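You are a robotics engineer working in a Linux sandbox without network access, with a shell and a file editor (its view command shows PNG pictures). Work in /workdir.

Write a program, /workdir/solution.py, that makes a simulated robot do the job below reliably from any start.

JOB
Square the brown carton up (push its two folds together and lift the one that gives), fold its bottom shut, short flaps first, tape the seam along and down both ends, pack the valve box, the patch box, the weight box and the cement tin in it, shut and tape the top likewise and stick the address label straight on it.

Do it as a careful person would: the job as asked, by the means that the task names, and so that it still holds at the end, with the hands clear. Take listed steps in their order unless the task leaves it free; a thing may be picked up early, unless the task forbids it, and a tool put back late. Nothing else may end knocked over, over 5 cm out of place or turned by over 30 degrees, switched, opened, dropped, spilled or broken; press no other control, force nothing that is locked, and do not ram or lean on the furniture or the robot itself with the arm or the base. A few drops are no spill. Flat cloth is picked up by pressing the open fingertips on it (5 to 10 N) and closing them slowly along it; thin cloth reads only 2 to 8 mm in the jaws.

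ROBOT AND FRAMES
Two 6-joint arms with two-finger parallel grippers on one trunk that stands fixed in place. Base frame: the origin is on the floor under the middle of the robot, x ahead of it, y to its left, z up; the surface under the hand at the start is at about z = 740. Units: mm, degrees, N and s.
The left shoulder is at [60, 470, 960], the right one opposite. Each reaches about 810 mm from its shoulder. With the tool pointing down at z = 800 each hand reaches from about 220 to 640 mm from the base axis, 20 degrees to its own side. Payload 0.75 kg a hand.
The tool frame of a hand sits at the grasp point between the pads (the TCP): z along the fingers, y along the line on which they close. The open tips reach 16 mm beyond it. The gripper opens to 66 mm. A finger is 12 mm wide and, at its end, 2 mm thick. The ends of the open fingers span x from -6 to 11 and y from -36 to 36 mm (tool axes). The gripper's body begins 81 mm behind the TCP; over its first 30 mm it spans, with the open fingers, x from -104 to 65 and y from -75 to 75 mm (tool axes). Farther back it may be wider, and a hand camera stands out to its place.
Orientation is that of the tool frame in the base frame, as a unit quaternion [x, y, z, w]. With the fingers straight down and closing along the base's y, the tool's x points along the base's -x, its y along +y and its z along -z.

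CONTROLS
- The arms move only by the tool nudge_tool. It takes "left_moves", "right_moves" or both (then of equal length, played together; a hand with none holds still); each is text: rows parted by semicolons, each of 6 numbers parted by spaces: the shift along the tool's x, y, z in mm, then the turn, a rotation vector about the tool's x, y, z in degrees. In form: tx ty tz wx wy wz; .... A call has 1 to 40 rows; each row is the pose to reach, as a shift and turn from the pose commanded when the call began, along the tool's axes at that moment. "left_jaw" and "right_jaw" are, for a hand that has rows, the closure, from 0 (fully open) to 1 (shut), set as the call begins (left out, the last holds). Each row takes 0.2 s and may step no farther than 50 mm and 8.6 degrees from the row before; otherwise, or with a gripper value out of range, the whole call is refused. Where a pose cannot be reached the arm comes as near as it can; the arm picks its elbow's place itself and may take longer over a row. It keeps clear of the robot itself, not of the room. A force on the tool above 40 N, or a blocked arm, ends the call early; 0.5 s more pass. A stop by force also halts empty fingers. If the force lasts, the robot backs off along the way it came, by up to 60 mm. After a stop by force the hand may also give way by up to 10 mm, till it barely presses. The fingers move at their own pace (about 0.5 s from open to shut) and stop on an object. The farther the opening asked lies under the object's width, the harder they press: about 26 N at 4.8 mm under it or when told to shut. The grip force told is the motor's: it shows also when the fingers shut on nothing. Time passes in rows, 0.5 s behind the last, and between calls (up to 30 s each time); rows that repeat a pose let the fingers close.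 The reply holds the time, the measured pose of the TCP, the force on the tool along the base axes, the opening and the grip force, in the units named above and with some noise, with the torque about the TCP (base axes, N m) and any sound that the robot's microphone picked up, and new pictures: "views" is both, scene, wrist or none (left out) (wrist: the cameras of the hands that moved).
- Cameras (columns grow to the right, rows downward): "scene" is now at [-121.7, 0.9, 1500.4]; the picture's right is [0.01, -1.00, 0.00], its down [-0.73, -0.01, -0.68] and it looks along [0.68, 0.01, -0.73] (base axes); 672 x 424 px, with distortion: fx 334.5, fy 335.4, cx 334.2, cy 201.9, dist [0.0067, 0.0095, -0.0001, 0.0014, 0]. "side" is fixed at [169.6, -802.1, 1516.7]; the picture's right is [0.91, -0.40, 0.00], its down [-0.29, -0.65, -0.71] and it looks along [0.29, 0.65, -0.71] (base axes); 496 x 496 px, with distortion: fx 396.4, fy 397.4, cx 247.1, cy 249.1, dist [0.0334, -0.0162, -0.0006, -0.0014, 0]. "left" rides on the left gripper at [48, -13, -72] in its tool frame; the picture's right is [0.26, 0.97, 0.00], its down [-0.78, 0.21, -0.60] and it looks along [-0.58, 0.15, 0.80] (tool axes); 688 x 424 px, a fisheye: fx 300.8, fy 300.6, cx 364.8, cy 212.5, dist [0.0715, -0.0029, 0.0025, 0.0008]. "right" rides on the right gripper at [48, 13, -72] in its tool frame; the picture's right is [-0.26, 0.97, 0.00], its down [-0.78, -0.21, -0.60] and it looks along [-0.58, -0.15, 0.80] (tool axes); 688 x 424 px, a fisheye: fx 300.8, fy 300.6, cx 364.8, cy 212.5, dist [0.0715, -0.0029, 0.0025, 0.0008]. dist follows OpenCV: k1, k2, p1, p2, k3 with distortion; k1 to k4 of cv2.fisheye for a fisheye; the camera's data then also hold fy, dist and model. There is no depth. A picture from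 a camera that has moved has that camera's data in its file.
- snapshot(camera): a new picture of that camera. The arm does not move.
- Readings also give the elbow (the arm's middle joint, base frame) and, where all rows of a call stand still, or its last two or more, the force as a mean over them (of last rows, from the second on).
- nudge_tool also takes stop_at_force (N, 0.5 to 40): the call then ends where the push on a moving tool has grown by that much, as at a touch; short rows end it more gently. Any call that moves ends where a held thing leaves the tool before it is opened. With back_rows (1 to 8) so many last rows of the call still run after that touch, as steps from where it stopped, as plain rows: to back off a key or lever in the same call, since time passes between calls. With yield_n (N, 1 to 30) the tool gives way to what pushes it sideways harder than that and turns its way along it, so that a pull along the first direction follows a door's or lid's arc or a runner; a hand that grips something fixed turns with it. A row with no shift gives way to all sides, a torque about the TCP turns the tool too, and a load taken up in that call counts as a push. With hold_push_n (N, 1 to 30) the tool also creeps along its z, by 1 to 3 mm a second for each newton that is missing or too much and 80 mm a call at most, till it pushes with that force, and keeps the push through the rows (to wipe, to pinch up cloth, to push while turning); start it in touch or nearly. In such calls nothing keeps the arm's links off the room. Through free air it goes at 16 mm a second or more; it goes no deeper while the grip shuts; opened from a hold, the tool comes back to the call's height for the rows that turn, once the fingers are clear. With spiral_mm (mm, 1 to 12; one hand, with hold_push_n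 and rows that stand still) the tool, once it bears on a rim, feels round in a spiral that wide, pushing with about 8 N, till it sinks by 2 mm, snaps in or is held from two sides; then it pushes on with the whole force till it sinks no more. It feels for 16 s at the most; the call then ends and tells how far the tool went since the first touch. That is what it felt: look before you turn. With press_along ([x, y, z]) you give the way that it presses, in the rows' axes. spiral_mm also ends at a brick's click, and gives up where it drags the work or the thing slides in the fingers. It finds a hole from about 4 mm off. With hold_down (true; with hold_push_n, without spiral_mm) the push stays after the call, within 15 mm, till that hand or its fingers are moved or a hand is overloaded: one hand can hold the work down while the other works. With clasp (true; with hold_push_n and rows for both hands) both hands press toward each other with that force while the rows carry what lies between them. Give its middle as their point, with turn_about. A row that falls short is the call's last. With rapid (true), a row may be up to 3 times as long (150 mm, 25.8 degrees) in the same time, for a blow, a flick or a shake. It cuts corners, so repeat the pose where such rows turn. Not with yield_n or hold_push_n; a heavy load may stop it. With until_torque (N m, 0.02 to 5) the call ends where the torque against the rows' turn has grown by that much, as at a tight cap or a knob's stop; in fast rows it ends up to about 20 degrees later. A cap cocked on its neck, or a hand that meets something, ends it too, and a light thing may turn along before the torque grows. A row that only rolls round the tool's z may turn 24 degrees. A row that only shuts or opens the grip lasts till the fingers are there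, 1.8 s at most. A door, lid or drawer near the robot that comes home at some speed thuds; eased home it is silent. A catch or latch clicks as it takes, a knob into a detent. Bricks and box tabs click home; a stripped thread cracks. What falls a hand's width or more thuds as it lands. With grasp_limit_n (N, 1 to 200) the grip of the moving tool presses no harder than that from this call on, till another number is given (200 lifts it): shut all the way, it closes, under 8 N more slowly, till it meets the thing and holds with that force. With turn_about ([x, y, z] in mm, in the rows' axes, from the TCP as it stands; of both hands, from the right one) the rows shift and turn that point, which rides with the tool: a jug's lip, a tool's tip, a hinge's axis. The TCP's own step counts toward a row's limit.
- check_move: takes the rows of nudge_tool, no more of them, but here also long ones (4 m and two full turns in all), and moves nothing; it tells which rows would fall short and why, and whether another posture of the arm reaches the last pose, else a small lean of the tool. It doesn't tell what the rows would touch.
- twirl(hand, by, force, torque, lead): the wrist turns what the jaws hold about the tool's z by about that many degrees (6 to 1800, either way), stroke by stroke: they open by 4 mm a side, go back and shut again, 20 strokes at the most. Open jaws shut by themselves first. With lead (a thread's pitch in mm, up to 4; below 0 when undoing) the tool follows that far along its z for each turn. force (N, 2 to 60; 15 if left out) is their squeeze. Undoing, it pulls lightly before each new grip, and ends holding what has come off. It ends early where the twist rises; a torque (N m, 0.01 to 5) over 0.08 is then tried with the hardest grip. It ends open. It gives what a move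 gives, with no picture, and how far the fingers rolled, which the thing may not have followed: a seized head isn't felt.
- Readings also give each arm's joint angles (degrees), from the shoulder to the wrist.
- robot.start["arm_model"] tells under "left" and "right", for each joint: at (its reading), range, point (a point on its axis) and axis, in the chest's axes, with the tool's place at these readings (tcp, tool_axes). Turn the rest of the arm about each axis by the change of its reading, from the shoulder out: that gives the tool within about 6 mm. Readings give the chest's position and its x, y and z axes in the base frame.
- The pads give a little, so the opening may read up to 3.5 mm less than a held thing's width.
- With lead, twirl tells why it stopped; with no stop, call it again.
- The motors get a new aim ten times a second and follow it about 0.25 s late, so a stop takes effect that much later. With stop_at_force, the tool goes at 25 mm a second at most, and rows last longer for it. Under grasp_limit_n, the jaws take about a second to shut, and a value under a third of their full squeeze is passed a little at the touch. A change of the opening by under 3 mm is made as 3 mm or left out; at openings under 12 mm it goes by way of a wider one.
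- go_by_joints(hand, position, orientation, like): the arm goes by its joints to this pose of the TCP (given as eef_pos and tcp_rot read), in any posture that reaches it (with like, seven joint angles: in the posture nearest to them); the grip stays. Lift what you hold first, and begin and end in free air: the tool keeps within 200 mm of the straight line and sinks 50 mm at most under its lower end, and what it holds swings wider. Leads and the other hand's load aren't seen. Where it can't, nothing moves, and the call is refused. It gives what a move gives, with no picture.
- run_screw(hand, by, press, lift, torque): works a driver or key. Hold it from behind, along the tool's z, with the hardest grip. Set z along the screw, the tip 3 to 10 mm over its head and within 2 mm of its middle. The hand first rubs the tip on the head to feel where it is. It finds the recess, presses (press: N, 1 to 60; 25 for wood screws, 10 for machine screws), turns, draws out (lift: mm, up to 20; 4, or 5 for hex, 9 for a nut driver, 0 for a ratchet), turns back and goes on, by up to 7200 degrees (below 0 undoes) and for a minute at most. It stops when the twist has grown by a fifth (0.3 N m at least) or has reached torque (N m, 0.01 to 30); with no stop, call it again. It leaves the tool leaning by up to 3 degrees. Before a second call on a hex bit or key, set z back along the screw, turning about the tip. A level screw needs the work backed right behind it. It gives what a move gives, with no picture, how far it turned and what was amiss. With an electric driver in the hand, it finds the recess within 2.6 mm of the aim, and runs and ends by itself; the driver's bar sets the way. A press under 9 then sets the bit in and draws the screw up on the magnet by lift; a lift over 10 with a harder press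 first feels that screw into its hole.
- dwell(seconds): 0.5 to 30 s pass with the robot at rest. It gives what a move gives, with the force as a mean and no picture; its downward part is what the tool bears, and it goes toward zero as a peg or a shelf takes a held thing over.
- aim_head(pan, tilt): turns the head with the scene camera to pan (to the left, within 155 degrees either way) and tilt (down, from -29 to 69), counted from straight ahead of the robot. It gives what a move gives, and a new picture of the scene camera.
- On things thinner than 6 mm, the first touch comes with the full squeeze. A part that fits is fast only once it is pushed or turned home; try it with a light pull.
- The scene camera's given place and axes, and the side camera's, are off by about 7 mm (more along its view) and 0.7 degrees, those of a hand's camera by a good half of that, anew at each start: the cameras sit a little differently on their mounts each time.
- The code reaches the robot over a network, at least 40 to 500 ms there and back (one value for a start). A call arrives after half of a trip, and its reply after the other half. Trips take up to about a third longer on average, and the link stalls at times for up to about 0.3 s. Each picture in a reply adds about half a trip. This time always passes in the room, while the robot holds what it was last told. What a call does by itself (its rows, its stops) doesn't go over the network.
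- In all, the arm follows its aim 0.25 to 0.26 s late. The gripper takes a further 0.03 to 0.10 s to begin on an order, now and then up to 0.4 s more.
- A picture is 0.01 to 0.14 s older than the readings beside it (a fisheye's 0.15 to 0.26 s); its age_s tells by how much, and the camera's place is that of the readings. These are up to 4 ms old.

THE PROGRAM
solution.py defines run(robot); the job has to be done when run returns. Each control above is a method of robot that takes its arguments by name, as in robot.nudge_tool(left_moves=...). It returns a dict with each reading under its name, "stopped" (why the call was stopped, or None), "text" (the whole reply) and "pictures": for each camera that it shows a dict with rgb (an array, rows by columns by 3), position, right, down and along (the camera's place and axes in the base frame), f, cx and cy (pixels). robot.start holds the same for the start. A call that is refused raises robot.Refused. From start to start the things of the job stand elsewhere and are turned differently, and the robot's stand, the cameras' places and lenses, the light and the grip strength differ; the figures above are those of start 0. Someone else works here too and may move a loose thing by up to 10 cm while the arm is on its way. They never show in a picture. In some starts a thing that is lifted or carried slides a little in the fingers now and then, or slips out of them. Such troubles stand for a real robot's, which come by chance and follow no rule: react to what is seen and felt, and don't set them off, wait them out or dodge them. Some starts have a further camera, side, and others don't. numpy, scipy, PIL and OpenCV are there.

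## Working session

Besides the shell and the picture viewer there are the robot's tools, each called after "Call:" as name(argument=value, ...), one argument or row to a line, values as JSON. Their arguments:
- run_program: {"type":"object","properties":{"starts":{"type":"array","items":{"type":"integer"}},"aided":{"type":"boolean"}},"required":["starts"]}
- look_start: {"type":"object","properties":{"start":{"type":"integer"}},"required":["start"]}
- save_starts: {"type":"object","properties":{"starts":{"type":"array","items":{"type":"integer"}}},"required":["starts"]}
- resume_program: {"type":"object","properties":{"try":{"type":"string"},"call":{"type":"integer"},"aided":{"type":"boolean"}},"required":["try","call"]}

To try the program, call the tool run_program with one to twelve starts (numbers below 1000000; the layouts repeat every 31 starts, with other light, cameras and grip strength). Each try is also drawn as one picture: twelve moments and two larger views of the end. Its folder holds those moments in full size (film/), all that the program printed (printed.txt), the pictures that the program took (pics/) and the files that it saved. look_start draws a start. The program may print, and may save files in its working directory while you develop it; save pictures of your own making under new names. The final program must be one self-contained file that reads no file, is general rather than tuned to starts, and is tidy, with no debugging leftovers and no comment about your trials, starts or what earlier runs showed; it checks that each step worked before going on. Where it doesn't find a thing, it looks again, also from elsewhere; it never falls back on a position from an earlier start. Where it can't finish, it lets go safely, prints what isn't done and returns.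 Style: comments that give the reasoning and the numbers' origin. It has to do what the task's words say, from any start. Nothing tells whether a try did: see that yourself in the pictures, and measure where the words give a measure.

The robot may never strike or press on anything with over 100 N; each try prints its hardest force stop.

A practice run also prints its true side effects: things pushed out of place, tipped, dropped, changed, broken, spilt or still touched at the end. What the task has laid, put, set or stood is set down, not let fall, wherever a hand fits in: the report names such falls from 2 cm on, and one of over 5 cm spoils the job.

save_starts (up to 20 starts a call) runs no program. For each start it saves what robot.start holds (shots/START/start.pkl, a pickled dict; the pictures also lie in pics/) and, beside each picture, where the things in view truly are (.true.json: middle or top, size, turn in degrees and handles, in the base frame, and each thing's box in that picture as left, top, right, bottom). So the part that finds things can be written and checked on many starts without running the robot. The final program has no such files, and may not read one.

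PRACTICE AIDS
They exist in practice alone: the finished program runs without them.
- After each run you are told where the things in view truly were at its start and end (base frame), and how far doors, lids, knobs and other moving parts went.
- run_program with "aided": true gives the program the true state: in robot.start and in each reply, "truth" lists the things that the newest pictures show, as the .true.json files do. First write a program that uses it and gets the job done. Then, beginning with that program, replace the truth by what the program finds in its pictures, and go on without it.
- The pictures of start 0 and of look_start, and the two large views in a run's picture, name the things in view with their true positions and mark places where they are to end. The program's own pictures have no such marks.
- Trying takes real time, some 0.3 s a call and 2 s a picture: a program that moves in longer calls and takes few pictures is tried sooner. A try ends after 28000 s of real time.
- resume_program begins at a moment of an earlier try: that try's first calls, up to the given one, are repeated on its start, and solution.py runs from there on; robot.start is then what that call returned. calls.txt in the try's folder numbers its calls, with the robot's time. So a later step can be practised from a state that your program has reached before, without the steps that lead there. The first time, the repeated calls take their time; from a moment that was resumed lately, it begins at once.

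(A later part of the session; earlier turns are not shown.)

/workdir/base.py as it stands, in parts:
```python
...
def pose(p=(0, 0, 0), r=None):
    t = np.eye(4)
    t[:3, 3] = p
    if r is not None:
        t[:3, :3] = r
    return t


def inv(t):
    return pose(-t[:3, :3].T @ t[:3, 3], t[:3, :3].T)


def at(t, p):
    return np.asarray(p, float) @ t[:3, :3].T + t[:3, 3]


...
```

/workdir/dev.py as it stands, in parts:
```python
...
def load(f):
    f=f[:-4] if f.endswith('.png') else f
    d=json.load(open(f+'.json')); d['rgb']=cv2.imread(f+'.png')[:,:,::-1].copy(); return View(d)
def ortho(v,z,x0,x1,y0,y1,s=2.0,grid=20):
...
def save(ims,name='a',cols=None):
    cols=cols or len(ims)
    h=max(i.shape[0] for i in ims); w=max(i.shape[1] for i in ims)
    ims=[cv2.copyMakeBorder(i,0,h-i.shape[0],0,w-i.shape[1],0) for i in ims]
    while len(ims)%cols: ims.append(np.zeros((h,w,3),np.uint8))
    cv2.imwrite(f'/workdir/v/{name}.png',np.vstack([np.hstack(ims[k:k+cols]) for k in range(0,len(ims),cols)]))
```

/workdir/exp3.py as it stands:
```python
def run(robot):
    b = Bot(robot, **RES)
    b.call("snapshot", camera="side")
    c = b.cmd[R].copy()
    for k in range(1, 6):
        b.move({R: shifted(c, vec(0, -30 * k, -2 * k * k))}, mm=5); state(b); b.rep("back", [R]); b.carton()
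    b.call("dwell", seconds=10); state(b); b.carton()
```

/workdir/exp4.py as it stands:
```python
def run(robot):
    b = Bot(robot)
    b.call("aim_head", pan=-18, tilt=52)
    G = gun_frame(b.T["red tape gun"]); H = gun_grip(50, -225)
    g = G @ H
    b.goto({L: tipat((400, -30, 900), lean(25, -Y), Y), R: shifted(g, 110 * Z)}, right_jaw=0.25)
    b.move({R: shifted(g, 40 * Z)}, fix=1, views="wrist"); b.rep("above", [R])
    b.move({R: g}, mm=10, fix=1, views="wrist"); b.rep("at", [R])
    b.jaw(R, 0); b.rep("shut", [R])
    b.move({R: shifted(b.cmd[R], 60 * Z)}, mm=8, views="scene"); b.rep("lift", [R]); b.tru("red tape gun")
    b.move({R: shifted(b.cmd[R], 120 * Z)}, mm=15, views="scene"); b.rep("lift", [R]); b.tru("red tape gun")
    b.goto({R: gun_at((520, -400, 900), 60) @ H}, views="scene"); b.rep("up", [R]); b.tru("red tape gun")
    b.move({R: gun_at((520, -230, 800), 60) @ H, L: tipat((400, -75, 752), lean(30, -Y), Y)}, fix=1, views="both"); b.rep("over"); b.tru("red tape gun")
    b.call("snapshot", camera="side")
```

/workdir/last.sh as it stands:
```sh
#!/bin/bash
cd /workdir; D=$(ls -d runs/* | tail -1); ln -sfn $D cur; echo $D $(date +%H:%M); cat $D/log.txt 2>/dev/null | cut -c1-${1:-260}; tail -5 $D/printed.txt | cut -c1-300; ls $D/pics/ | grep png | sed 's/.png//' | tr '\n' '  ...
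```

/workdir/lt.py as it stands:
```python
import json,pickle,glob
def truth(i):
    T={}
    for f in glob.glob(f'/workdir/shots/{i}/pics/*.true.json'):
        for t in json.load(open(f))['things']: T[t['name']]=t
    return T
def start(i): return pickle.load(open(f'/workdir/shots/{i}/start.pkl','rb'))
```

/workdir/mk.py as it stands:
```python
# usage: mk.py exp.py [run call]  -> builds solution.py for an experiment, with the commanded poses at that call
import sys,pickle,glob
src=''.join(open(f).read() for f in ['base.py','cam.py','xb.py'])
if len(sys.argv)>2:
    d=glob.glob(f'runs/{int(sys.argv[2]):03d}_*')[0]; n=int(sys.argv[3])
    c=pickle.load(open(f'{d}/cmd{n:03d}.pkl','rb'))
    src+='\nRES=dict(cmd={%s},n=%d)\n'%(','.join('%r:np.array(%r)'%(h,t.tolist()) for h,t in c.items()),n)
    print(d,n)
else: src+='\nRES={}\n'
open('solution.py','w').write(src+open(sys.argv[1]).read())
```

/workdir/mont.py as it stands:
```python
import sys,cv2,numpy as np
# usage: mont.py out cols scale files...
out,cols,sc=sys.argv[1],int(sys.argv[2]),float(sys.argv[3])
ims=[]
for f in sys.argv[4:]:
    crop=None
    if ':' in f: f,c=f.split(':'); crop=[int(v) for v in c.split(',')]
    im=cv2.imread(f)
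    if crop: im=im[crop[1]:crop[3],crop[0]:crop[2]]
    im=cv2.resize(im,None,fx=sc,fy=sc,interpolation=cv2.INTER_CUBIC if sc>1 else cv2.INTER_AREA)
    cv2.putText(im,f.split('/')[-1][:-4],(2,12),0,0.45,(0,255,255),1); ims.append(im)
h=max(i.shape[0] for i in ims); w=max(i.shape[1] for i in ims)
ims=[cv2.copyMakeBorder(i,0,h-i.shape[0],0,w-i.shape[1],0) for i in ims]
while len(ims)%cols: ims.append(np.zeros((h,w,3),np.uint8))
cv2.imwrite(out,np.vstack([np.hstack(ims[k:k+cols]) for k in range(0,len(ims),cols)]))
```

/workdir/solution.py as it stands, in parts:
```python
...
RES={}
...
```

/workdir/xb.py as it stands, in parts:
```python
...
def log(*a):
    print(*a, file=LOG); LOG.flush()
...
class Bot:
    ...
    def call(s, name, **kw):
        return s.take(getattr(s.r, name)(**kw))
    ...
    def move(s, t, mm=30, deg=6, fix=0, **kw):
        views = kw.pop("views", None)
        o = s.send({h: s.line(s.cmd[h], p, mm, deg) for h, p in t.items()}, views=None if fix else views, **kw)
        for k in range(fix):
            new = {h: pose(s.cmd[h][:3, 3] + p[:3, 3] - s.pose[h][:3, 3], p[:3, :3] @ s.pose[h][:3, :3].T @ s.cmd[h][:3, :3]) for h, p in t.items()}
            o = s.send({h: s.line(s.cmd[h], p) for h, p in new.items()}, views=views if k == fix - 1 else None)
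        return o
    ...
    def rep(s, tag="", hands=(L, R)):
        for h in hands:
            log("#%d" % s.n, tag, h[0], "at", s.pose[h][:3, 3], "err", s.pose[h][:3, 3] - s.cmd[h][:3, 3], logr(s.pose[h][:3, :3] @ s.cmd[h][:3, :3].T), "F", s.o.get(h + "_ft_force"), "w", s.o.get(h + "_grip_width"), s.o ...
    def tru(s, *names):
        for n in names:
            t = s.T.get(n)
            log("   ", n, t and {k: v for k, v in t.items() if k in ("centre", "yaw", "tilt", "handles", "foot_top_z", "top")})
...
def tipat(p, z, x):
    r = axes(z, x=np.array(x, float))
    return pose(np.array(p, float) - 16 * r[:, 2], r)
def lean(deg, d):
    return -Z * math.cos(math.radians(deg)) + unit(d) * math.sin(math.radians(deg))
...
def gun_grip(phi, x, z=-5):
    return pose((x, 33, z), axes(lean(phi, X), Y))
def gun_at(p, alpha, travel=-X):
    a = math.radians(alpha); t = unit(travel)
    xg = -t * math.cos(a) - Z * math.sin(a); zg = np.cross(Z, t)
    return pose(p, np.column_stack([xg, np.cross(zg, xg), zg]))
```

View /workdir/v/a.png

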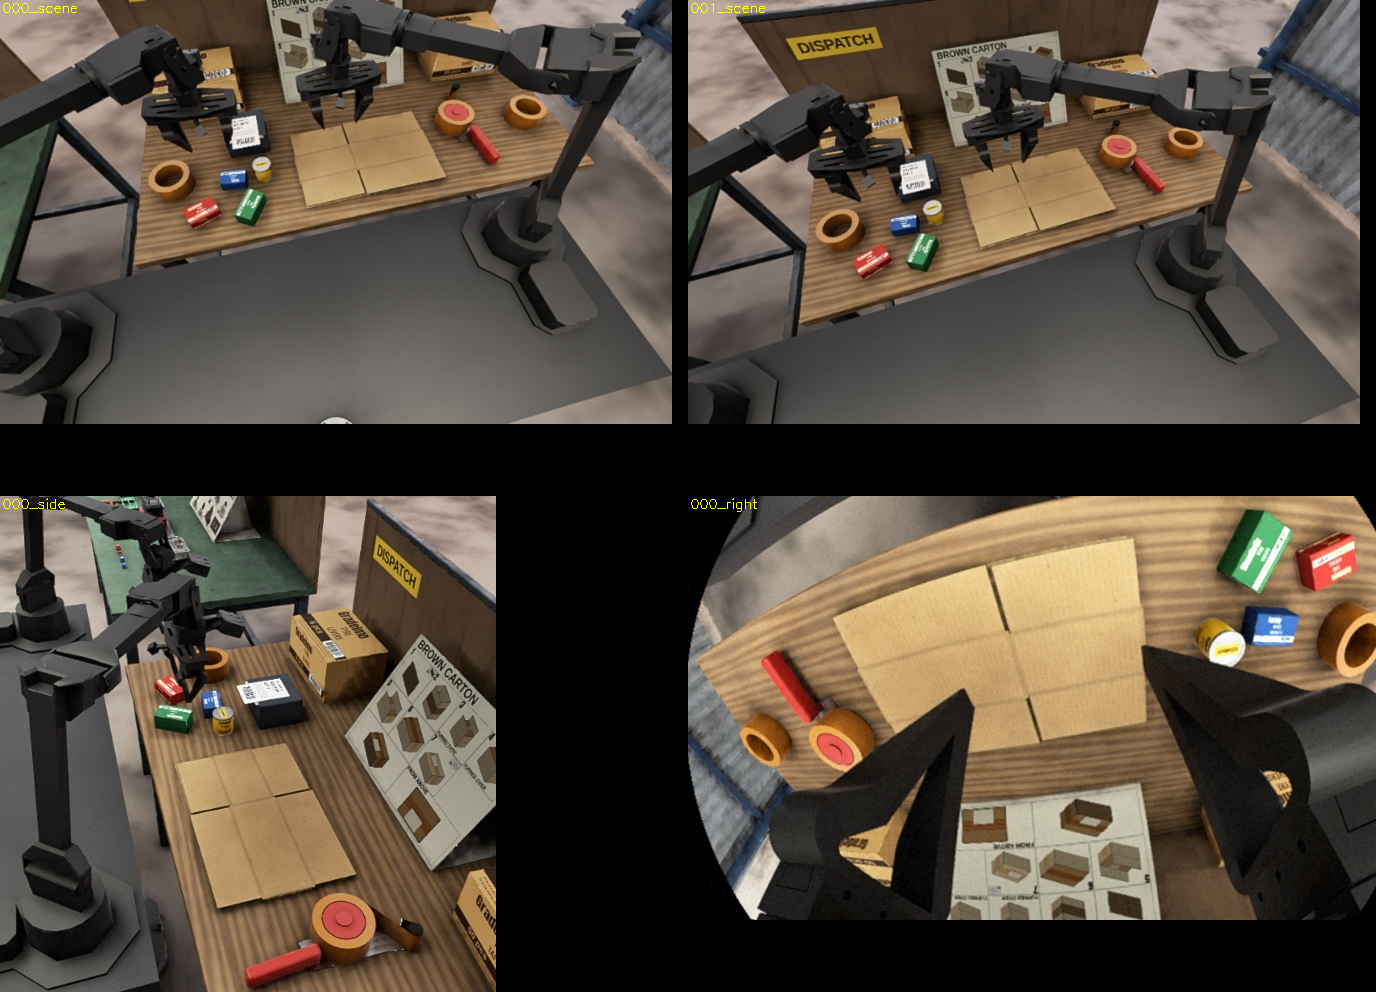

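```bash
cd /workdir && grep -n "aim_head" exp3.py; sed -i 's/pan=-18, tilt=52/pan=-42, tilt=45/' exp4.py && python3 mk.py exp4.py; cat shots/2/pics/000_scene.true.json | python3 -c "
import json,sys
d=json.load(sys.stdin)
print({k:v for k,v in d.items() if k!='things'})
for t in d['things']: print(t['name'],end='; ')
"
```

```text
{'time_s': 0.0}
valve box; brown carton inside; patch box; weight box; cement tin; address label; brown carton front bottom flap; brown carton back bottom flap; brown carton left bottom flap; brown carton back wall; brown carton left wall; brown carton front top flap; brown carton back top flap; brown carton left top flap; red tape gun; spare tape roll; 
```

Call:
run_program(
  starts=[15],
  aided=true,
)

```text
start 15: the program crashed; ended at 2 s after 1 calls; force stops 0; side effects: none; picture: runs/014_start15/film.png
truly, at the start (base frame, mm): brown carton middle [440.0, -165.0, 742.0], turned -90.0 degrees; valve box middle [332.0, 98.0, 761.0], turned 149.0 degrees; brown carton inside top [395.0, -165.0, 828.0], turned -90.0 degrees; patch box middle [349.0, 224.0, 756.0], turned -69.0 degrees; weight box middle [436.0, 134.0, 757.0], turned 83.0 degrees; cement tin middle [445.0, 50.0, 766.0], turned -90.0 degrees; address label middle [555.0, 80.0, 815.0], turned -90.0 degrees; brown carton left bottom flap middle [350.0, -130.0, 749.0], turned to 0.0 degrees (shut 90.0, open 0.0); brown carton front bottom flap middle [346.0, -165.0, 742.0], turned to 0.0 degrees (shut 90.0, open 0.0); brown carton left wall middle [440.0, -130.0, 749.0], turned to 2.0 degrees (shut 90.0, open 0.0); brown carton back bottom flap middle [346.0, -335.0, 752.0], turned to 0.0 degrees (shut 90.0, open 0.0); spare tape roll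 middle [470.0, 300.0, 764.0], turned -90.0 degrees; brown carton left top flap middle [530.0, -130.0, 749.0], turned to 0.0 degrees (shut 90.0, open 0.0); brown carton front top flap middle [534.0, -165.0, 742.0], turned to 0.0 degrees (shut 90.0, open 0.0); label feeder middle [581.0, 80.0, 777.0], turned -90.0 degrees; brown carton back wall middle [440.0, -335.0, 752.0], turned to 178.0 degrees (shut 90.0, open 0.0)
truly, at the end (base frame, mm): brown carton middle [440.0, -165.0, 742.0], turned -90.0 degrees; valve box middle [332.0, 98.0, 761.0], turned 149.0 degrees; brown carton inside top [395.0, -165.0, 828.0], turned -90.0 degrees; patch box middle [349.0, 224.0, 756.0], turned -69.0 degrees; weight box middle [436.0, 134.0, 757.0], turned 83.0 degrees; cement tin middle [445.0, 50.0, 766.0], turned -90.0 degrees; address label middle [555.0, 80.0, 815.0], turned -90.0 degrees; brown carton left bottom flap middle [350.0, -130.0, 749.0], turned to 0.0 degrees (shut 90.0, open 0.0); brown carton front bottom flap middle [346.0, -165.0, 742.0], turned to 0.0 degrees (shut 90.0, open 0.0); brown carton left wall middle [440.0, -130.0, 749.0], turned to 2.0 degrees (shut 90.0, open 0.0); brown carton back bottom flap middle [346.0, -335.0, 752.0], turned to 0.0 degrees (shut 90.0, open 0.0); spare tape roll middle [470.0, 300.0, 764.0], turned -90.0 degrees; brown carton left top flap middle [530.0, -130.0, 749.0], turned to 0.0 degrees (shut 90.0, open 0.0); brown carton front top flap middle [534.0, -165.0, 742.0], turned to 0.0 degrees (shut 90.0, open 0.0); label feeder middle [581.0, 80.0, 777.0], turned -90.0 degrees; brown carton back wall middle [440.0, -335.0, 752.0], turned to 178.0 degrees (shut 90.0, open 0.0)
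truly, parts that move: brown carton left bottom flap turns from 90 (shut) to 0 (open) degrees: 0 at the start, 0 to 0 on the way, 0 at the end; brown carton front bottom flap turns from 90 (shut) to 0 (open) degrees: 0 at the start, 0 to 0 on the way, 0 at the end; brown carton left wall turns from 90 (shut) to 0 (open) degrees: 2 at the start, 2 to 2 on the way, 2 at the end; brown carton back bottom flap turns from 90 (shut) to 0 (open) degrees: 0 at the start, 0 to 0 on the way, 0 at the end; brown carton left top flap turns from 90 (shut) to 0 (open) degrees: 0 at the start, 0 to 0 on the way, 0 at the end; brown carton front top flap turns from 90 (shut) to 0 (open) degrees: 0 at the start, 0 to 0 on the way, 0 at the end; brown carton back wall turns from 90 (shut) to 0 (open) degrees: 178 at the start, 178 to 178 on the way, 178 at the end
Traceback (most recent call last):
  File "solution.py", line 316, in run
    G = gun_frame(b.T["red tape gun"]); H = gun_grip(50, -225)
                  ~~~^^^^^^^^^^^^^^^^
KeyError: 'red tape gun'
```

```bash
cd /workdir && ./last.sh
```

```text
runs/014_start15 18:12
  File "solution.py", line 316, in run
    G = gun_frame(b.T["red tape gun"]); H = gun_grip(50, -225)
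                  ~~~^^^^^^^^^^^^^^^^
KeyError: 'red tape gun'
000_left 000_right 000_scene 000_side 001_scene 
```

```bash
cd /workdir && cat > /tmp/a.py <<'E'
exec(open('/workdir/dev.py').read())
v=load('cur/pics/001_scene'); w=load('cur/pics/000_side')
save([ortho(v,786,260,660,-720,-440,2),ortho(w,786,260,660,-720,-440,2)])
E
python3 /tmp/a.py; grep -h "tape gun" -A0 cur/pics/001_scene.true.json | head -c 300; python3 -c "
import json
for t in json.load(open('/workdir/cur/pics/001_scene.true.json'))['things']: print(t['name'],end='; ')"
```

```text
grep: cur/pics/001_scene.true.json: No such file or directory
Traceback (most recent call last):
  File "<string>", line 3, in <module>
    for t in json.load(open('/workdir/cur/pics/001_scene.true.json'))['things']: print(t['name'],end='; ')
                       ~~~~^^^^^^^^^^^^^^^^^^^^^^^^^^^^^^^^^^^^^^^^^
FileNotFoundError: [Errno 2] No such file or directory: '/workdir/cur/pics/001_scene.true.json'
```

View /workdir/v/a.png

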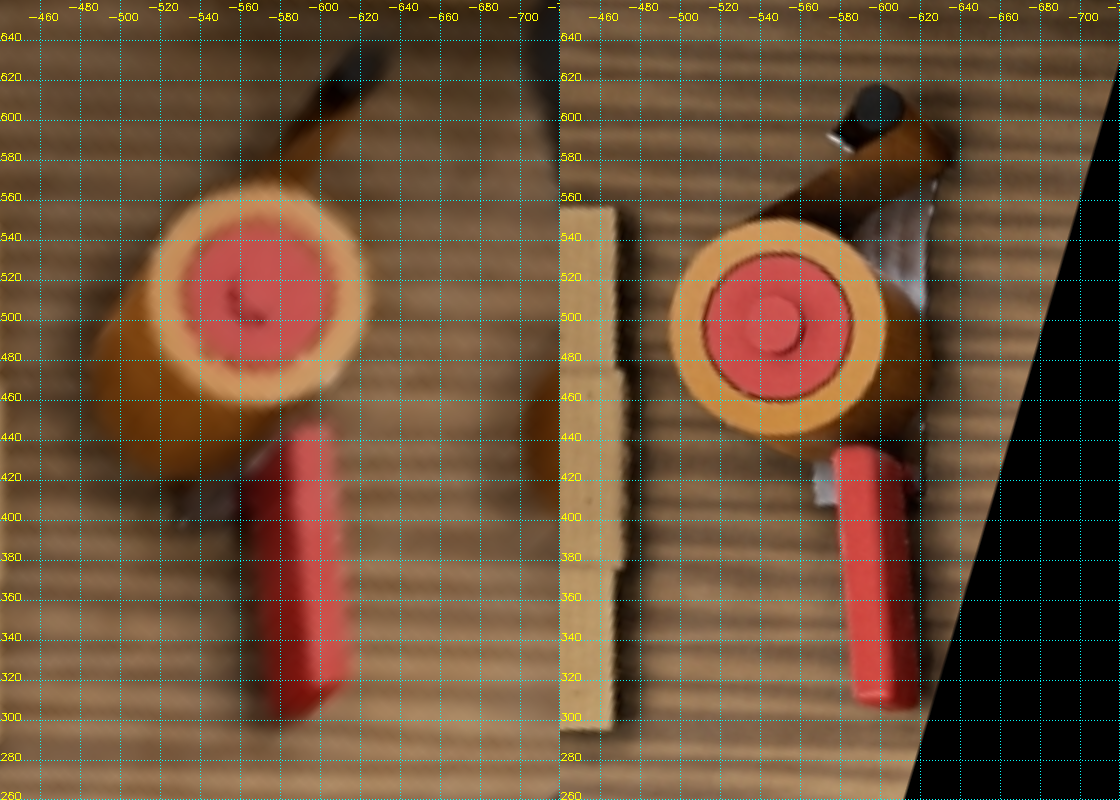

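```bash
cd /workdir && sed -i 's/gun_frame(b.T\["red tape gun"\])/gun_frame(dict(centre=[464,-573,769],yaw=5))/; s/pan=-42, tilt=45/pan=-25, tilt=45/' exp4.py && python3 mk.py exp4.py
```

```text
(no output)
```

Call:
run_program(
  starts=[15],
  aided=true,
)

```text
start 15: the program ran to its end; ended at 27 s after 13 calls; force stops 0; side effects: depot carton left bottom is still touched; depot gun is still touched; picture: runs/015_start15/film.png
truly, at the start (base frame, mm): brown carton middle [440.0, -165.0, 742.0], turned -90.0 degrees; valve box middle [332.0, 98.0, 761.0], turned 149.0 degrees; brown carton inside top [395.0, -165.0, 828.0], turned -90.0 degrees; patch box middle [349.0, 224.0, 756.0], turned -69.0 degrees; weight box middle [436.0, 134.0, 757.0], turned 83.0 degrees; cement tin middle [445.0, 50.0, 766.0], turned -90.0 degrees; address label middle [555.0, 80.0, 815.0], turned -90.0 degrees; brown carton left bottom flap middle [350.0, -130.0, 749.0], turned to 0.0 degrees (shut 90.0, open 0.0); brown carton front bottom flap middle [346.0, -165.0, 742.0], turned to 0.0 degrees (shut 90.0, open 0.0); brown carton left wall middle [440.0, -130.0, 749.0], turned to 2.0 degrees (shut 90.0, open 0.0); brown carton back bottom flap middle [346.0, -335.0, 752.0], turned to 0.0 degrees (shut 90.0, open 0.0); spare tape roll middle [470.0, 300.0, 764.0], turned -90.0 degrees; brown carton left top flap middle [530.0, -130.0, 749.0], turned to 0.0 degrees (shut 90.0, open 0.0); brown carton front top flap middle [534.0, -165.0, 742.0], turned to 0.0 degrees (shut 90.0, open 0.0); label feeder middle [581.0, 80.0, 777.0], turned -90.0 degrees; brown carton back wall middle [440.0, -335.0, 752.0], turned to 178.0 degrees (shut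 90.0, open 0.0)
truly, at the end (base frame, mm): brown carton middle [443.0, -171.0, 742.0], turned -90.0 degrees; valve box middle [332.0, 98.0, 761.0], turned 149.0 degrees; brown carton inside top [398.0, -171.0, 828.0], turned -90.0 degrees; patch box middle [349.0, 224.0, 756.0], turned -69.0 degrees; weight box middle [436.0, 134.0, 757.0], turned 83.0 degrees; cement tin middle [445.0, 50.0, 766.0], turned -90.0 degrees; address label middle [555.0, 80.0, 815.0], turned -90.0 degrees; brown carton left wall middle [442.0, -135.0, 749.0], turned to 2.0 degrees (shut 90.0, open 0.0); brown carton left bottom flap middle [352.0, -136.0, 748.0], turned to 0.3 degrees (shut 90.0, open 0.0); red tape gun middle [496.0, -221.0, 947.0], turned 17.0 degrees; brown carton front bottom flap middle [349.0, -171.0, 742.0], turned to -0.0 degrees (shut 90.0, open 0.0); brown carton left top flap middle [532.0, -135.0, 749.0], turned to 0.0 degrees (shut 90.0, open 0.0); brown carton front top flap middle [536.0, -170.0, 742.0], turned to 0.0 degrees (shut 90.0, open 0.0); label feeder middle [581.0, 80.0, 777.0], turned -90.0 degrees; brown carton back wall middle [443.0, -340.0, 752.0], turned to 178.0 degrees (shut 90.0, open 0.0); brown carton back bottom flap middle [350.0, -341.0, 752.0], turned to 0.0 degrees (shut 90.0, open 0.0)
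truly, parts that move: brown carton left bottom flap turns from 90 (shut) to 0 (open) degrees: 0 at the start, 0 to 0.3 on the way, 0.3 at the end; brown carton front bottom flap turns from 90 (shut) to 0 (open) degrees: 0 at the start, 0 to 0 on the way, -0 at the end; brown carton left wall turns from 90 (shut) to 0 (open) degrees: 2 at the start, 2 to 2 on the way, 2 at the end; brown carton back bottom flap turns from 90 (shut) to 0 (open) degrees: 0 at the start, 0 to 0 on the way, 0 at the end; brown carton left top flap turns from 90 (shut) to 0 (open) degrees: 0 at the start, 0 to 0 on the way, 0 at the end; brown carton front top flap turns from 90 (shut) to 0 (open) degrees: 0 at the start, 0 to 0 on the way, 0 at the end; brown carton back wall turns from 90 (shut) to 0 (open) degrees: 178 at the start, 178 to 178 on the way, 178 at the end; brown carton right bottom flap turns from 90 (shut) to 0 (open) degrees: -0 at the start, -0 to -0 on the way, -0 at the end
```

```bash
cd /workdir && ./last.sh
```

```text
runs/015_start15 18:14
#4 above r at [ 383.3 -597.2  804.5] err [1.3 3.2 1.9] [ 0.9 -0.6 -0.2] F [-0.4, 0.0, 6.7] w 49.9 0.0
#6 at r at [ 384.2 -595.6  764.6] err [1.7 6.2 1.5] [ 1.3 -0.6  0.1] F [-4.2, 4.6, 7.8] w 49.9 0.1
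#7 shut r at [ 384.2 -595.9  763.6] err [1.7 5.9 0.5] [ 1.4 -0.6  0.1] F [-3.1, 5.1, 8.5] w 21.8 32.0
#8 lift r at [ 379.7 -594.8  810.6] err [ -2.8   7.  -12.5] [2.  1.3 0.5] F [8.2, -4.6, -18.9] w 21.8 32.1
    red tape gun {'centre': [460.0, -571.0, 801.0], 'yaw': 7.0, 'tilt': 11, 'foot_top_z': [741.0, 861.0], 'handles': [[371.0, -599.0, 819.0]]}
#9 lift r at [ 379.6 -599.1  927.5] err [ -2.9   2.7 -15.6] [2.  1.8 0.3] F [4.0, 1.5, -14.2] w 21.8 32.1
    red tape gun {'centre': [461.0, -575.0, 919.0], 'yaw': 7.0, 'tilt': 11, 'foot_top_z': [860.0, 979.0], 'handles': [[372.0, -603.0, 938.0]]}
#10 up r at [ 432.6 -399.3 1105.5] err [-3.5 -4.3 -5.9] [ 1.   1.4 -1. ] F [-8.7, 1.0, -9.5] w 21.8 32.4
    red tape gun {'centre': [494.0, -394.0, 1045.0], 'yaw': 18.0, 'tilt': 97, 'foot_top_z': [880.0, 1211.0], 'handles': [[432.0, -410.0, 1115.0]]}
#12 over l at [403.1 -70.4 772.8] err [ 5.4 -5.1 14. ] [-1.1 -0.4  0.6] F [-5.9, 9.0, 8.3] w 65.9 0.0
#12 over r at [ 434.  -225.1 1007.2] err [-4.1 -0.4 -4.2] [ 0.7  0.8 -0.2] F [-11.3, -4.6, -5.1] w 21.8 31.9
    red tape gun {'centre': [496.0, -221.0, 947.0], 'yaw': 17.0, 'tilt': 97, 'foot_top_z': [782.0, 1113.0], 'handles': [[433.0, -236.0, 1017.0]]}
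000_left 000_right 000_scene 000_side 001_scene 005_right 007_right 010_scene 011_scene 012_scene 014_left 014_right 014_scene 015_side 
```

```bash
cd /workdir && python3 mont.py v/a.png 3 1 cur/pics/{005_right,007_right,011_scene,014_scene,015_side,014_left}.png
```

```text
(no output)
```

View /workdir/v/a.png

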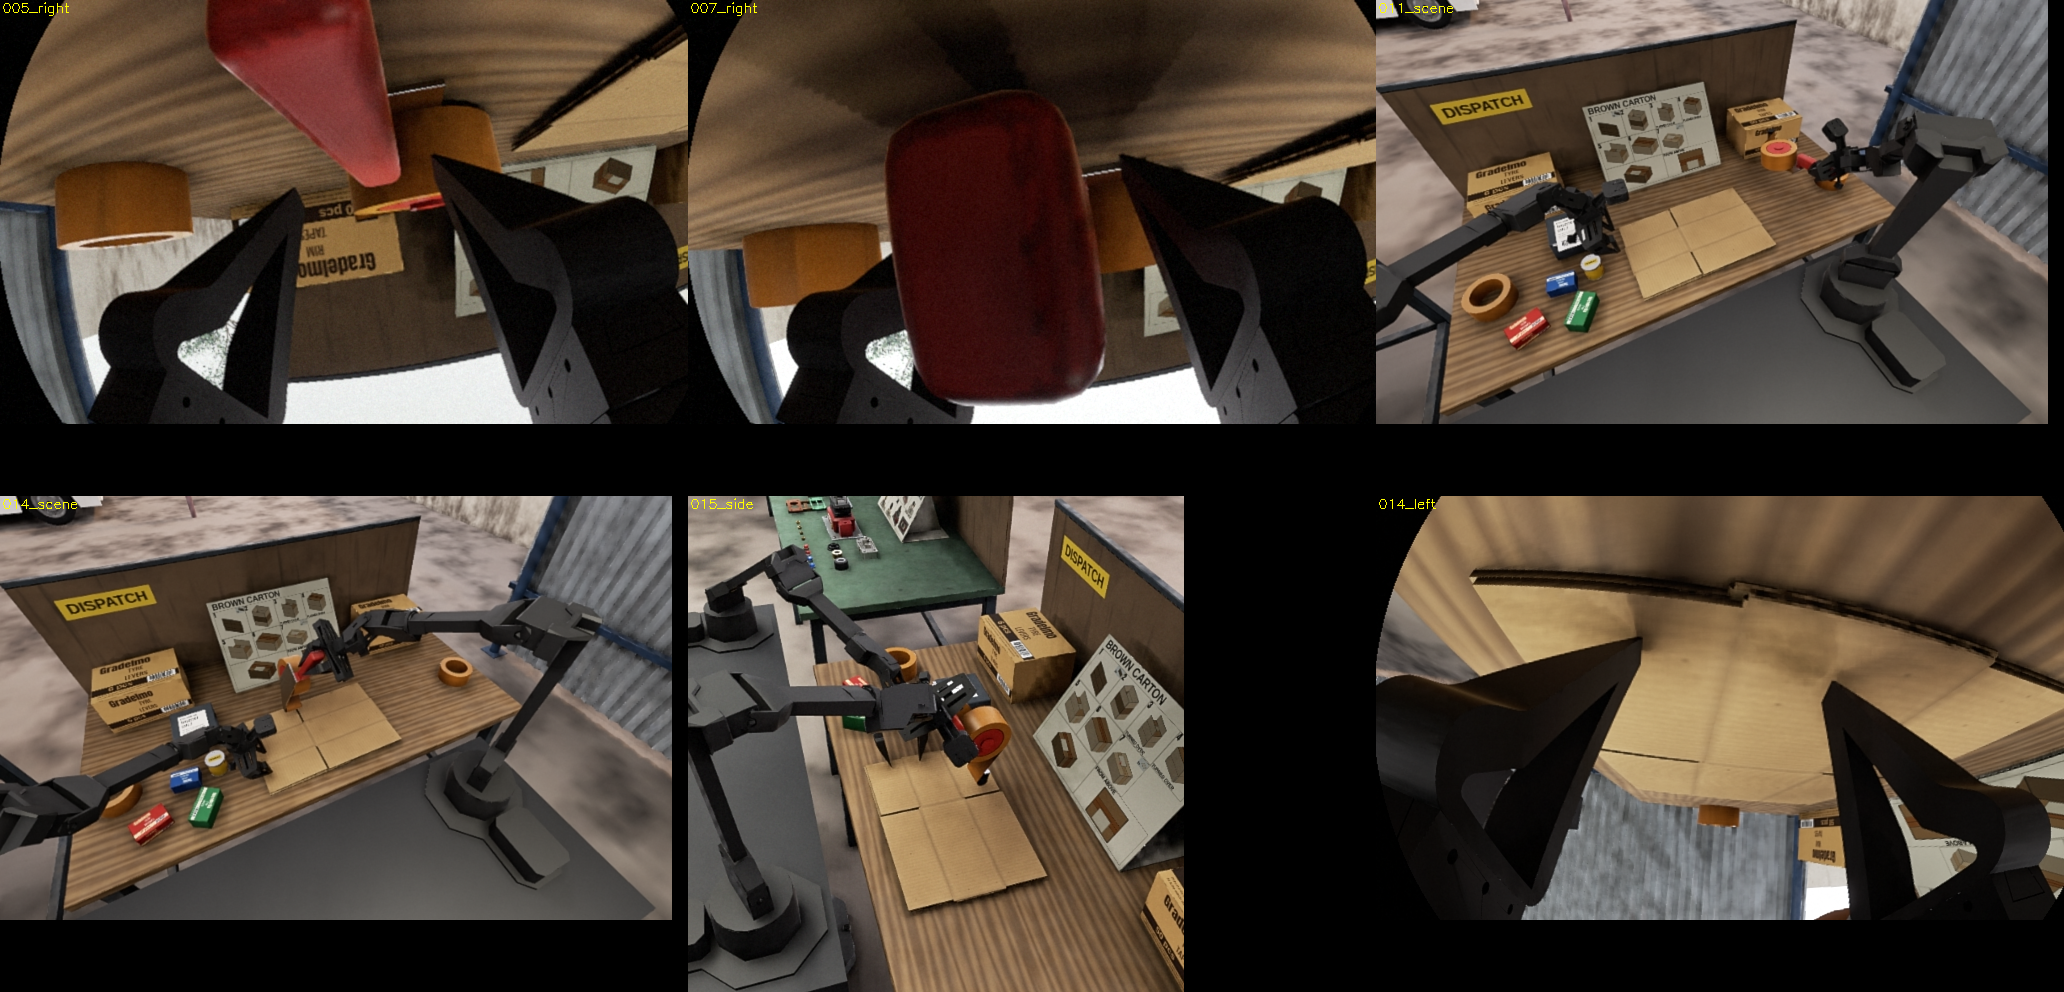

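```bash
cd /workdir && cat > exp5.py <<'E'
def run(robot):
    b = Bot(robot, **RES)
    H = gun_grip(59, -225)
    def g(p, a, tag, mm=10, views=None, **kw):
        b.move({R: gun_at(p, a) @ H}, mm=mm, deg=4, views=views, **kw); b.rep(tag, [R])
        log("      roller by reading", at(b.pose[R] @ inv(H), (0, 0, 0)))
        if views: b.tru("red tape gun", "brown carton")
    b.move({L: tipat((420, -75, 745), lean(30, -Y), Y)}); b.rep("L", [L])
    g((520, -200, 800), 60, "over", views="scene")
    for z in (780, 772, 766, 760, 754):
        g((520, -200, z), 60, "down")
    b.call("snapshot", camera="side")
    for x in (500, 480, 460, 440, 420):
        g((x, -200, 756), 60, "pull")
    b.call("snapshot", camera="side"); b.call("snapshot", camera="scene"); b.tru("red tape gun", "brown carton")
    g((400, -200, 790), 60, "up"); 
    g((380, -200, 820), 60, "up", views="both"); b.call("snapshot", camera="side")
E
python3 mk.py exp5.py 15 13
```

```text
runs/015_start15 13
```

Call:
resume_program(
  try="015_start15",
  call=13,
  aided=true,
)

```text
start 15: the program ran to its end; ended at 42 s after 18 calls; force stops 0; side effects: depot carton left bottom is still touched; depot gun is still touched; picture: runs/016_start15/film.png
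truly, at the start (base frame, mm): brown carton middle [440.0, -165.0, 742.0], turned -90.0 degrees; valve box middle [332.0, 98.0, 761.0], turned 149.0 degrees; brown carton inside top [395.0, -165.0, 828.0], turned -90.0 degrees; patch box middle [349.0, 224.0, 756.0], turned -69.0 degrees; weight box middle [436.0, 134.0, 757.0], turned 83.0 degrees; cement tin middle [445.0, 50.0, 766.0], turned -90.0 degrees; address label middle [555.0, 80.0, 815.0], turned -90.0 degrees; brown carton left bottom flap middle [350.0, -130.0, 749.0], turned to 0.0 degrees (shut 90.0, open 0.0); brown carton front bottom flap middle [346.0, -165.0, 742.0], turned to 0.0 degrees (shut 90.0, open 0.0); brown carton left wall middle [440.0, -130.0, 749.0], turned to 2.0 degrees (shut 90.0, open 0.0); brown carton back bottom flap middle [346.0, -335.0, 752.0], turned to 0.0 degrees (shut 90.0, open 0.0); spare tape roll middle [470.0, 300.0, 764.0], turned -90.0 degrees; brown carton left top flap middle [530.0, -130.0, 749.0], turned to 0.0 degrees (shut 90.0, open 0.0); brown carton front top flap middle [534.0, -165.0, 742.0], turned to 0.0 degrees (shut 90.0, open 0.0); label feeder middle [581.0, 80.0, 777.0], turned -90.0 degrees; brown carton back wall middle [440.0, -335.0, 752.0], turned to 178.0 degrees (shut 90.0, open 0.0)
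truly, at the end (base frame, mm): brown carton middle [452.0, -178.0, 742.0], turned -91.0 degrees; valve box middle [332.0, 98.0, 761.0], turned 149.0 degrees; brown carton inside top [407.0, -177.0, 828.0], turned -91.0 degrees; patch box middle [349.0, 224.0, 756.0], turned -69.0 degrees; weight box middle [436.0, 134.0, 757.0], turned 83.0 degrees; cement tin middle [445.0, 50.0, 766.0], turned -90.0 degrees; address label middle [555.0, 80.0, 815.0], turned -90.0 degrees; brown carton left wall middle [453.0, -143.0, 749.0], turned to 2.0 degrees (shut 90.0, open 0.0); brown carton left bottom flap middle [363.0, -141.0, 748.0], turned to 0.3 degrees (shut 90.0, open 0.0); red tape gun middle [355.0, -204.0, 955.0], turned 0.0 degrees; brown carton front bottom flap middle [358.0, -176.0, 742.0], turned to -0.0 degrees (shut 90.0, open 0.0); brown carton left top flap middle [543.0, -145.0, 748.0], turned to 0.3 degrees (shut 90.0, open 0.0); brown carton front top flap middle [546.0, -180.0, 742.0], turned to 0.0 degrees (shut 90.0, open 0.0); label feeder middle [581.0, 80.0, 777.0], turned -90.0 degrees; brown carton back wall middle [448.0, -348.0, 752.0], turned to 178.0 degrees (shut 90.0, open 0.0); brown carton back bottom flap middle [355.0, -346.0, 752.0], turned to 0.0 degrees (shut 90.0, open 0.0)
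truly, parts that move: brown carton left bottom flap turns from 90 (shut) to 0 (open) degrees: 0 at the start, 0 to 0.3 on the way, 0.3 at the end; brown carton front bottom flap turns from 90 (shut) to 0 (open) degrees: 0 at the start, 0 to 0 on the way, -0 at the end; brown carton left wall turns from 90 (shut) to 0 (open) degrees: 2 at the start, 2 to 2 on the way, 2 at the end; brown carton back bottom flap turns from 90 (shut) to 0 (open) degrees: 0 at the start, 0 to 0 on the way, 0 at the end; brown carton left top flap turns from 90 (shut) to 0 (open) degrees: 0 at the start, 0 to 0.3 on the way, 0.3 at the end; brown carton front top flap turns from 90 (shut) to 0 (open) degrees: 0 at the start, 0 to 0 on the way, 0 at the end; brown carton back wall turns from 90 (shut) to 0 (open) degrees: 178 at the start, 178 to 178 on the way, 178 at the end; brown carton right bottom flap turns from 90 (shut) to 0 (open) degrees: -0 at the start, -0 to -0 on the way, -0 at the end
```

```bash
cd /workdir && ./last.sh
```

```text
runs/016_start15 18:16
#14 L l at [413.9 -75.9 773. ] err [-6.1 -8.9 14.1] [-1.2 -0.  -0.2] F [-15.8, 16.9, 10.8] w 65.9 0.0
#15 over r at [ 432.6 -198.9 1006.7] err [-3.5 -3.9 -4.7] [ 0.4  1.3 -0.1] F [-10.8, -7.4, -5.3] w 21.8 32.1
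      roller by reading [ 511.6 -202.7  793.4]
    red tape gun {'centre': [494.0, -206.0, 946.0], 'yaw': 1.0, 'tilt': 89, 'foot_top_z': [782.0, 1110.0], 'handles': [[431.0, -208.0, 1018.0]]}
    brown carton {'centre': [451.0, -178.0, 742.0], 'yaw': -91.0, 'tilt': 0, 'foot_top_z': [740.0, 744.0]}
#16 down r at [ 434.4 -196.5  993.9] err [-1.7 -1.5  2.5] [ 0.8  0.9 -0.5] F [0.4, -1.0, 2.3] w 21.8 31.9
      roller by reading [ 515.1 -199.4  781.2]
#17 down r at [ 433.9 -196.9  986.6] err [-2.2 -1.9  3.2] [ 0.7  0.6 -0.5] F [1.5, -0.3, 3.7] w 21.8 32.0
      roller by reading [ 515.6 -200.   774.3]
#18 down r at [ 434.1 -196.7  980.2] err [-2.  -1.7  2.8] [ 0.7  0.6 -0.5] F [1.4, -1.0, 2.7] w 21.8 32.0
      roller by reading [ 515.8 -199.8  767.9]
#19 down r at [ 435.2 -195.8  974.4] err [-0.9 -0.8  3. ] [ 0.7  0.6 -0.4] F [0.4, 0.6, 3.0] w 21.8 32.3
      roller by reading [ 516.9 -199.   762.1]
#20 down r at [ 435.9 -195.2  970.8] err [-0.2 -0.2  5.4] [ 0.7  0.1 -0.2] F [1.2, -0.3, 4.9] w 21.8 32.3
      roller by reading [ 519.5 -197.8  759.3]
#22 pull r at [ 420.3 -195.2  966.8] err [ 4.2 -0.2 -0.6] [-0.3 -0.9  0.9] F [11.8, 5.2, 1.3] w 21.8 31.8
      roller by reading [ 507.6 -199.9  756.8]
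#23 pull r at [ 400.3 -194.3  967.1] err [ 4.2  0.7 -0.3] [-0.2 -0.7  0.8] F [11.2, 5.4, 1.4] w 21.8 32.1
      roller by reading [ 486.9 -199.   756.8]
#24 pull r at [ 378.2 -193.7  967.5] err [2.1 1.3 0.1] [-0.3 -0.6  0.7] F [11.2, 5.4, 0.6] w 21.8 31.6
      roller by reading [ 464.4 -198.8  757.1]
#25 pull r at [ 359.7 -193.9  967.3] err [ 3.6  1.1 -0.1] [-0.3 -0.7  0.7] F [11.5, 6.5, 0.8] w 21.8 32.0
      roller by reading [ 446.4 -199.1  757.1]
#26 pull r at [ 339.7 -194.8  967.1] err [ 3.6  0.2 -0.3] [-0.3 -0.8  0.8] F [10.6, 5.0, 2.3] w 21.8 32.2
      roller by reading [ 426.6 -199.8  756.9]
    red tape gun {'centre': [404.0, -201.0, 910.0], 'yaw': 1.0, 'tilt': 88, 'foot_top_z': [747.0, 1073.0], 'handles': [[337.0, -203.0, 978.0]]}
    brown carton {'centre': [452.0, -178.0, 742.0], 'yaw': -91.0, 'tilt': 0, 'foot_top_z': [740.0, 743.0]}
#29 up r at [ 314.7 -198.3  985.4] err [ -1.4  -3.3 -16. ] [-1.2  2.  -0.6] F [4.0, 2.4, -13.5] w 21.8 32.5
      roller by reading [ 391.3 -208.6  771.5]
#30 up r at [ 296.1 -196.6 1016.1] err [  0.   -1.6 -15.3] [-0.6  2.4  0.1] F [2.5, 3.6, -14.2] w 21.8 31.8
      roller by reading [ 371.1 -203.8  801.5]
    red tape gun {'centre': [355.0, -203.0, 954.0], 'yaw': 0.0, 'tilt': 89, 'foot_top_z': [789.0, 1120.0], 'handles': [[294.0, -204.0, 1028.0]]}
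    brown carton {'centre': [452.0, -178.0, 742.0], 'yaw': -91.0, 'tilt': 0, 'foot_top_z': [740.0, 744.0]}
017_side 019_scene 025_side 032_side 033_scene 035_right 035_scene 036_side 
```

```bash
cd /workdir && python3 mont.py v/a.png 3 3 cur/pics/025_side.png:160,200,400,420 cur/pics/032_side.png:160,200,400,420 cur/pics/036_side.png:160,200,400,420  cur/pics/033_scene.png:220,130,460,350 cur/pics/035_scene.png:220,130,460,350
```

```text
(no output)
```

View /workdir/v/a.png

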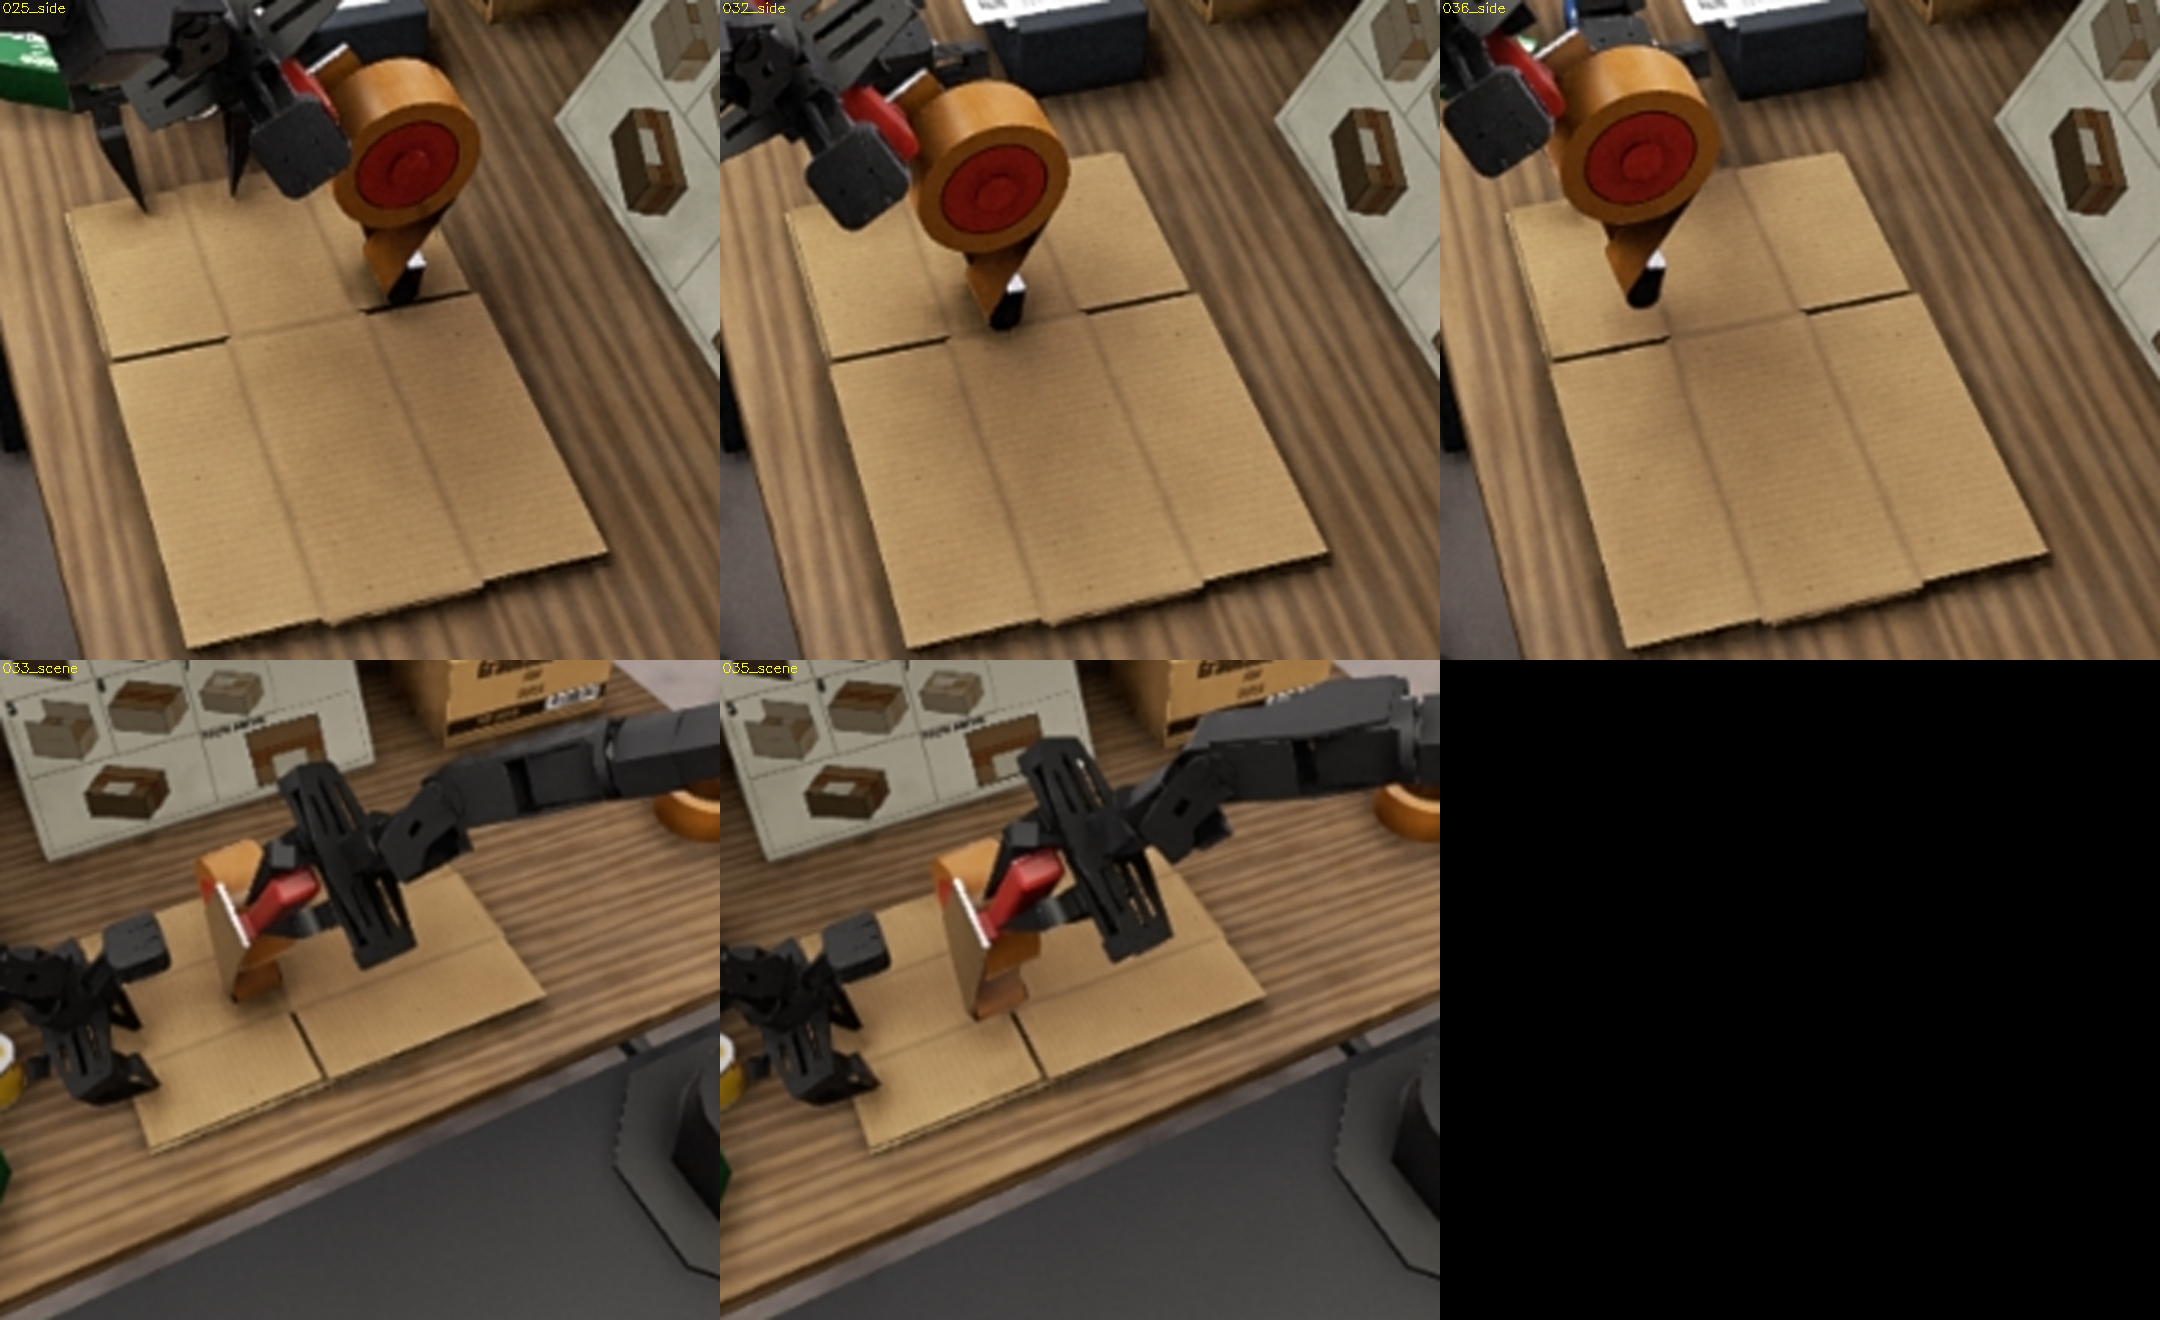

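```bash
cd /workdir && cat > exp5.py <<'E'
def run(robot):
    b = Bot(robot, **RES)
    H = gun_grip(59, -225)
    def g(p, a, tag, mm=10, views=None, **kw):
        b.move({R: gun_at(p, a) @ H}, mm=mm, deg=4, views=views, **kw); b.rep(tag, [R])
        log("      roller by reading", at(b.pose[R] @ inv(H), (0, 0, 0)))
        if views: b.tru("red tape gun", "brown carton")
    g((520, -250, 790), 60, "over", views="scene")
    for z in (760, 750, 742, 736, 730):
        g((490, -250, z), 60, "down")
    b.call("snapshot", camera="side");b.tru("red tape gun", "brown carton")
    for x in (470, 450, 430, 400):
        g((x, -250, 735), 60, "pull")
    b.call("snapshot", camera="side"); b.tru("red tape gun", "brown carton")
    g((380, -250, 790), 60, "up"); 
    g((360, -250, 820), 60, "up", views="scene"); b.call("snapshot", camera="side")
E
python3 mk.py exp5.py 16 15
```

```text
runs/016_start15 15
```

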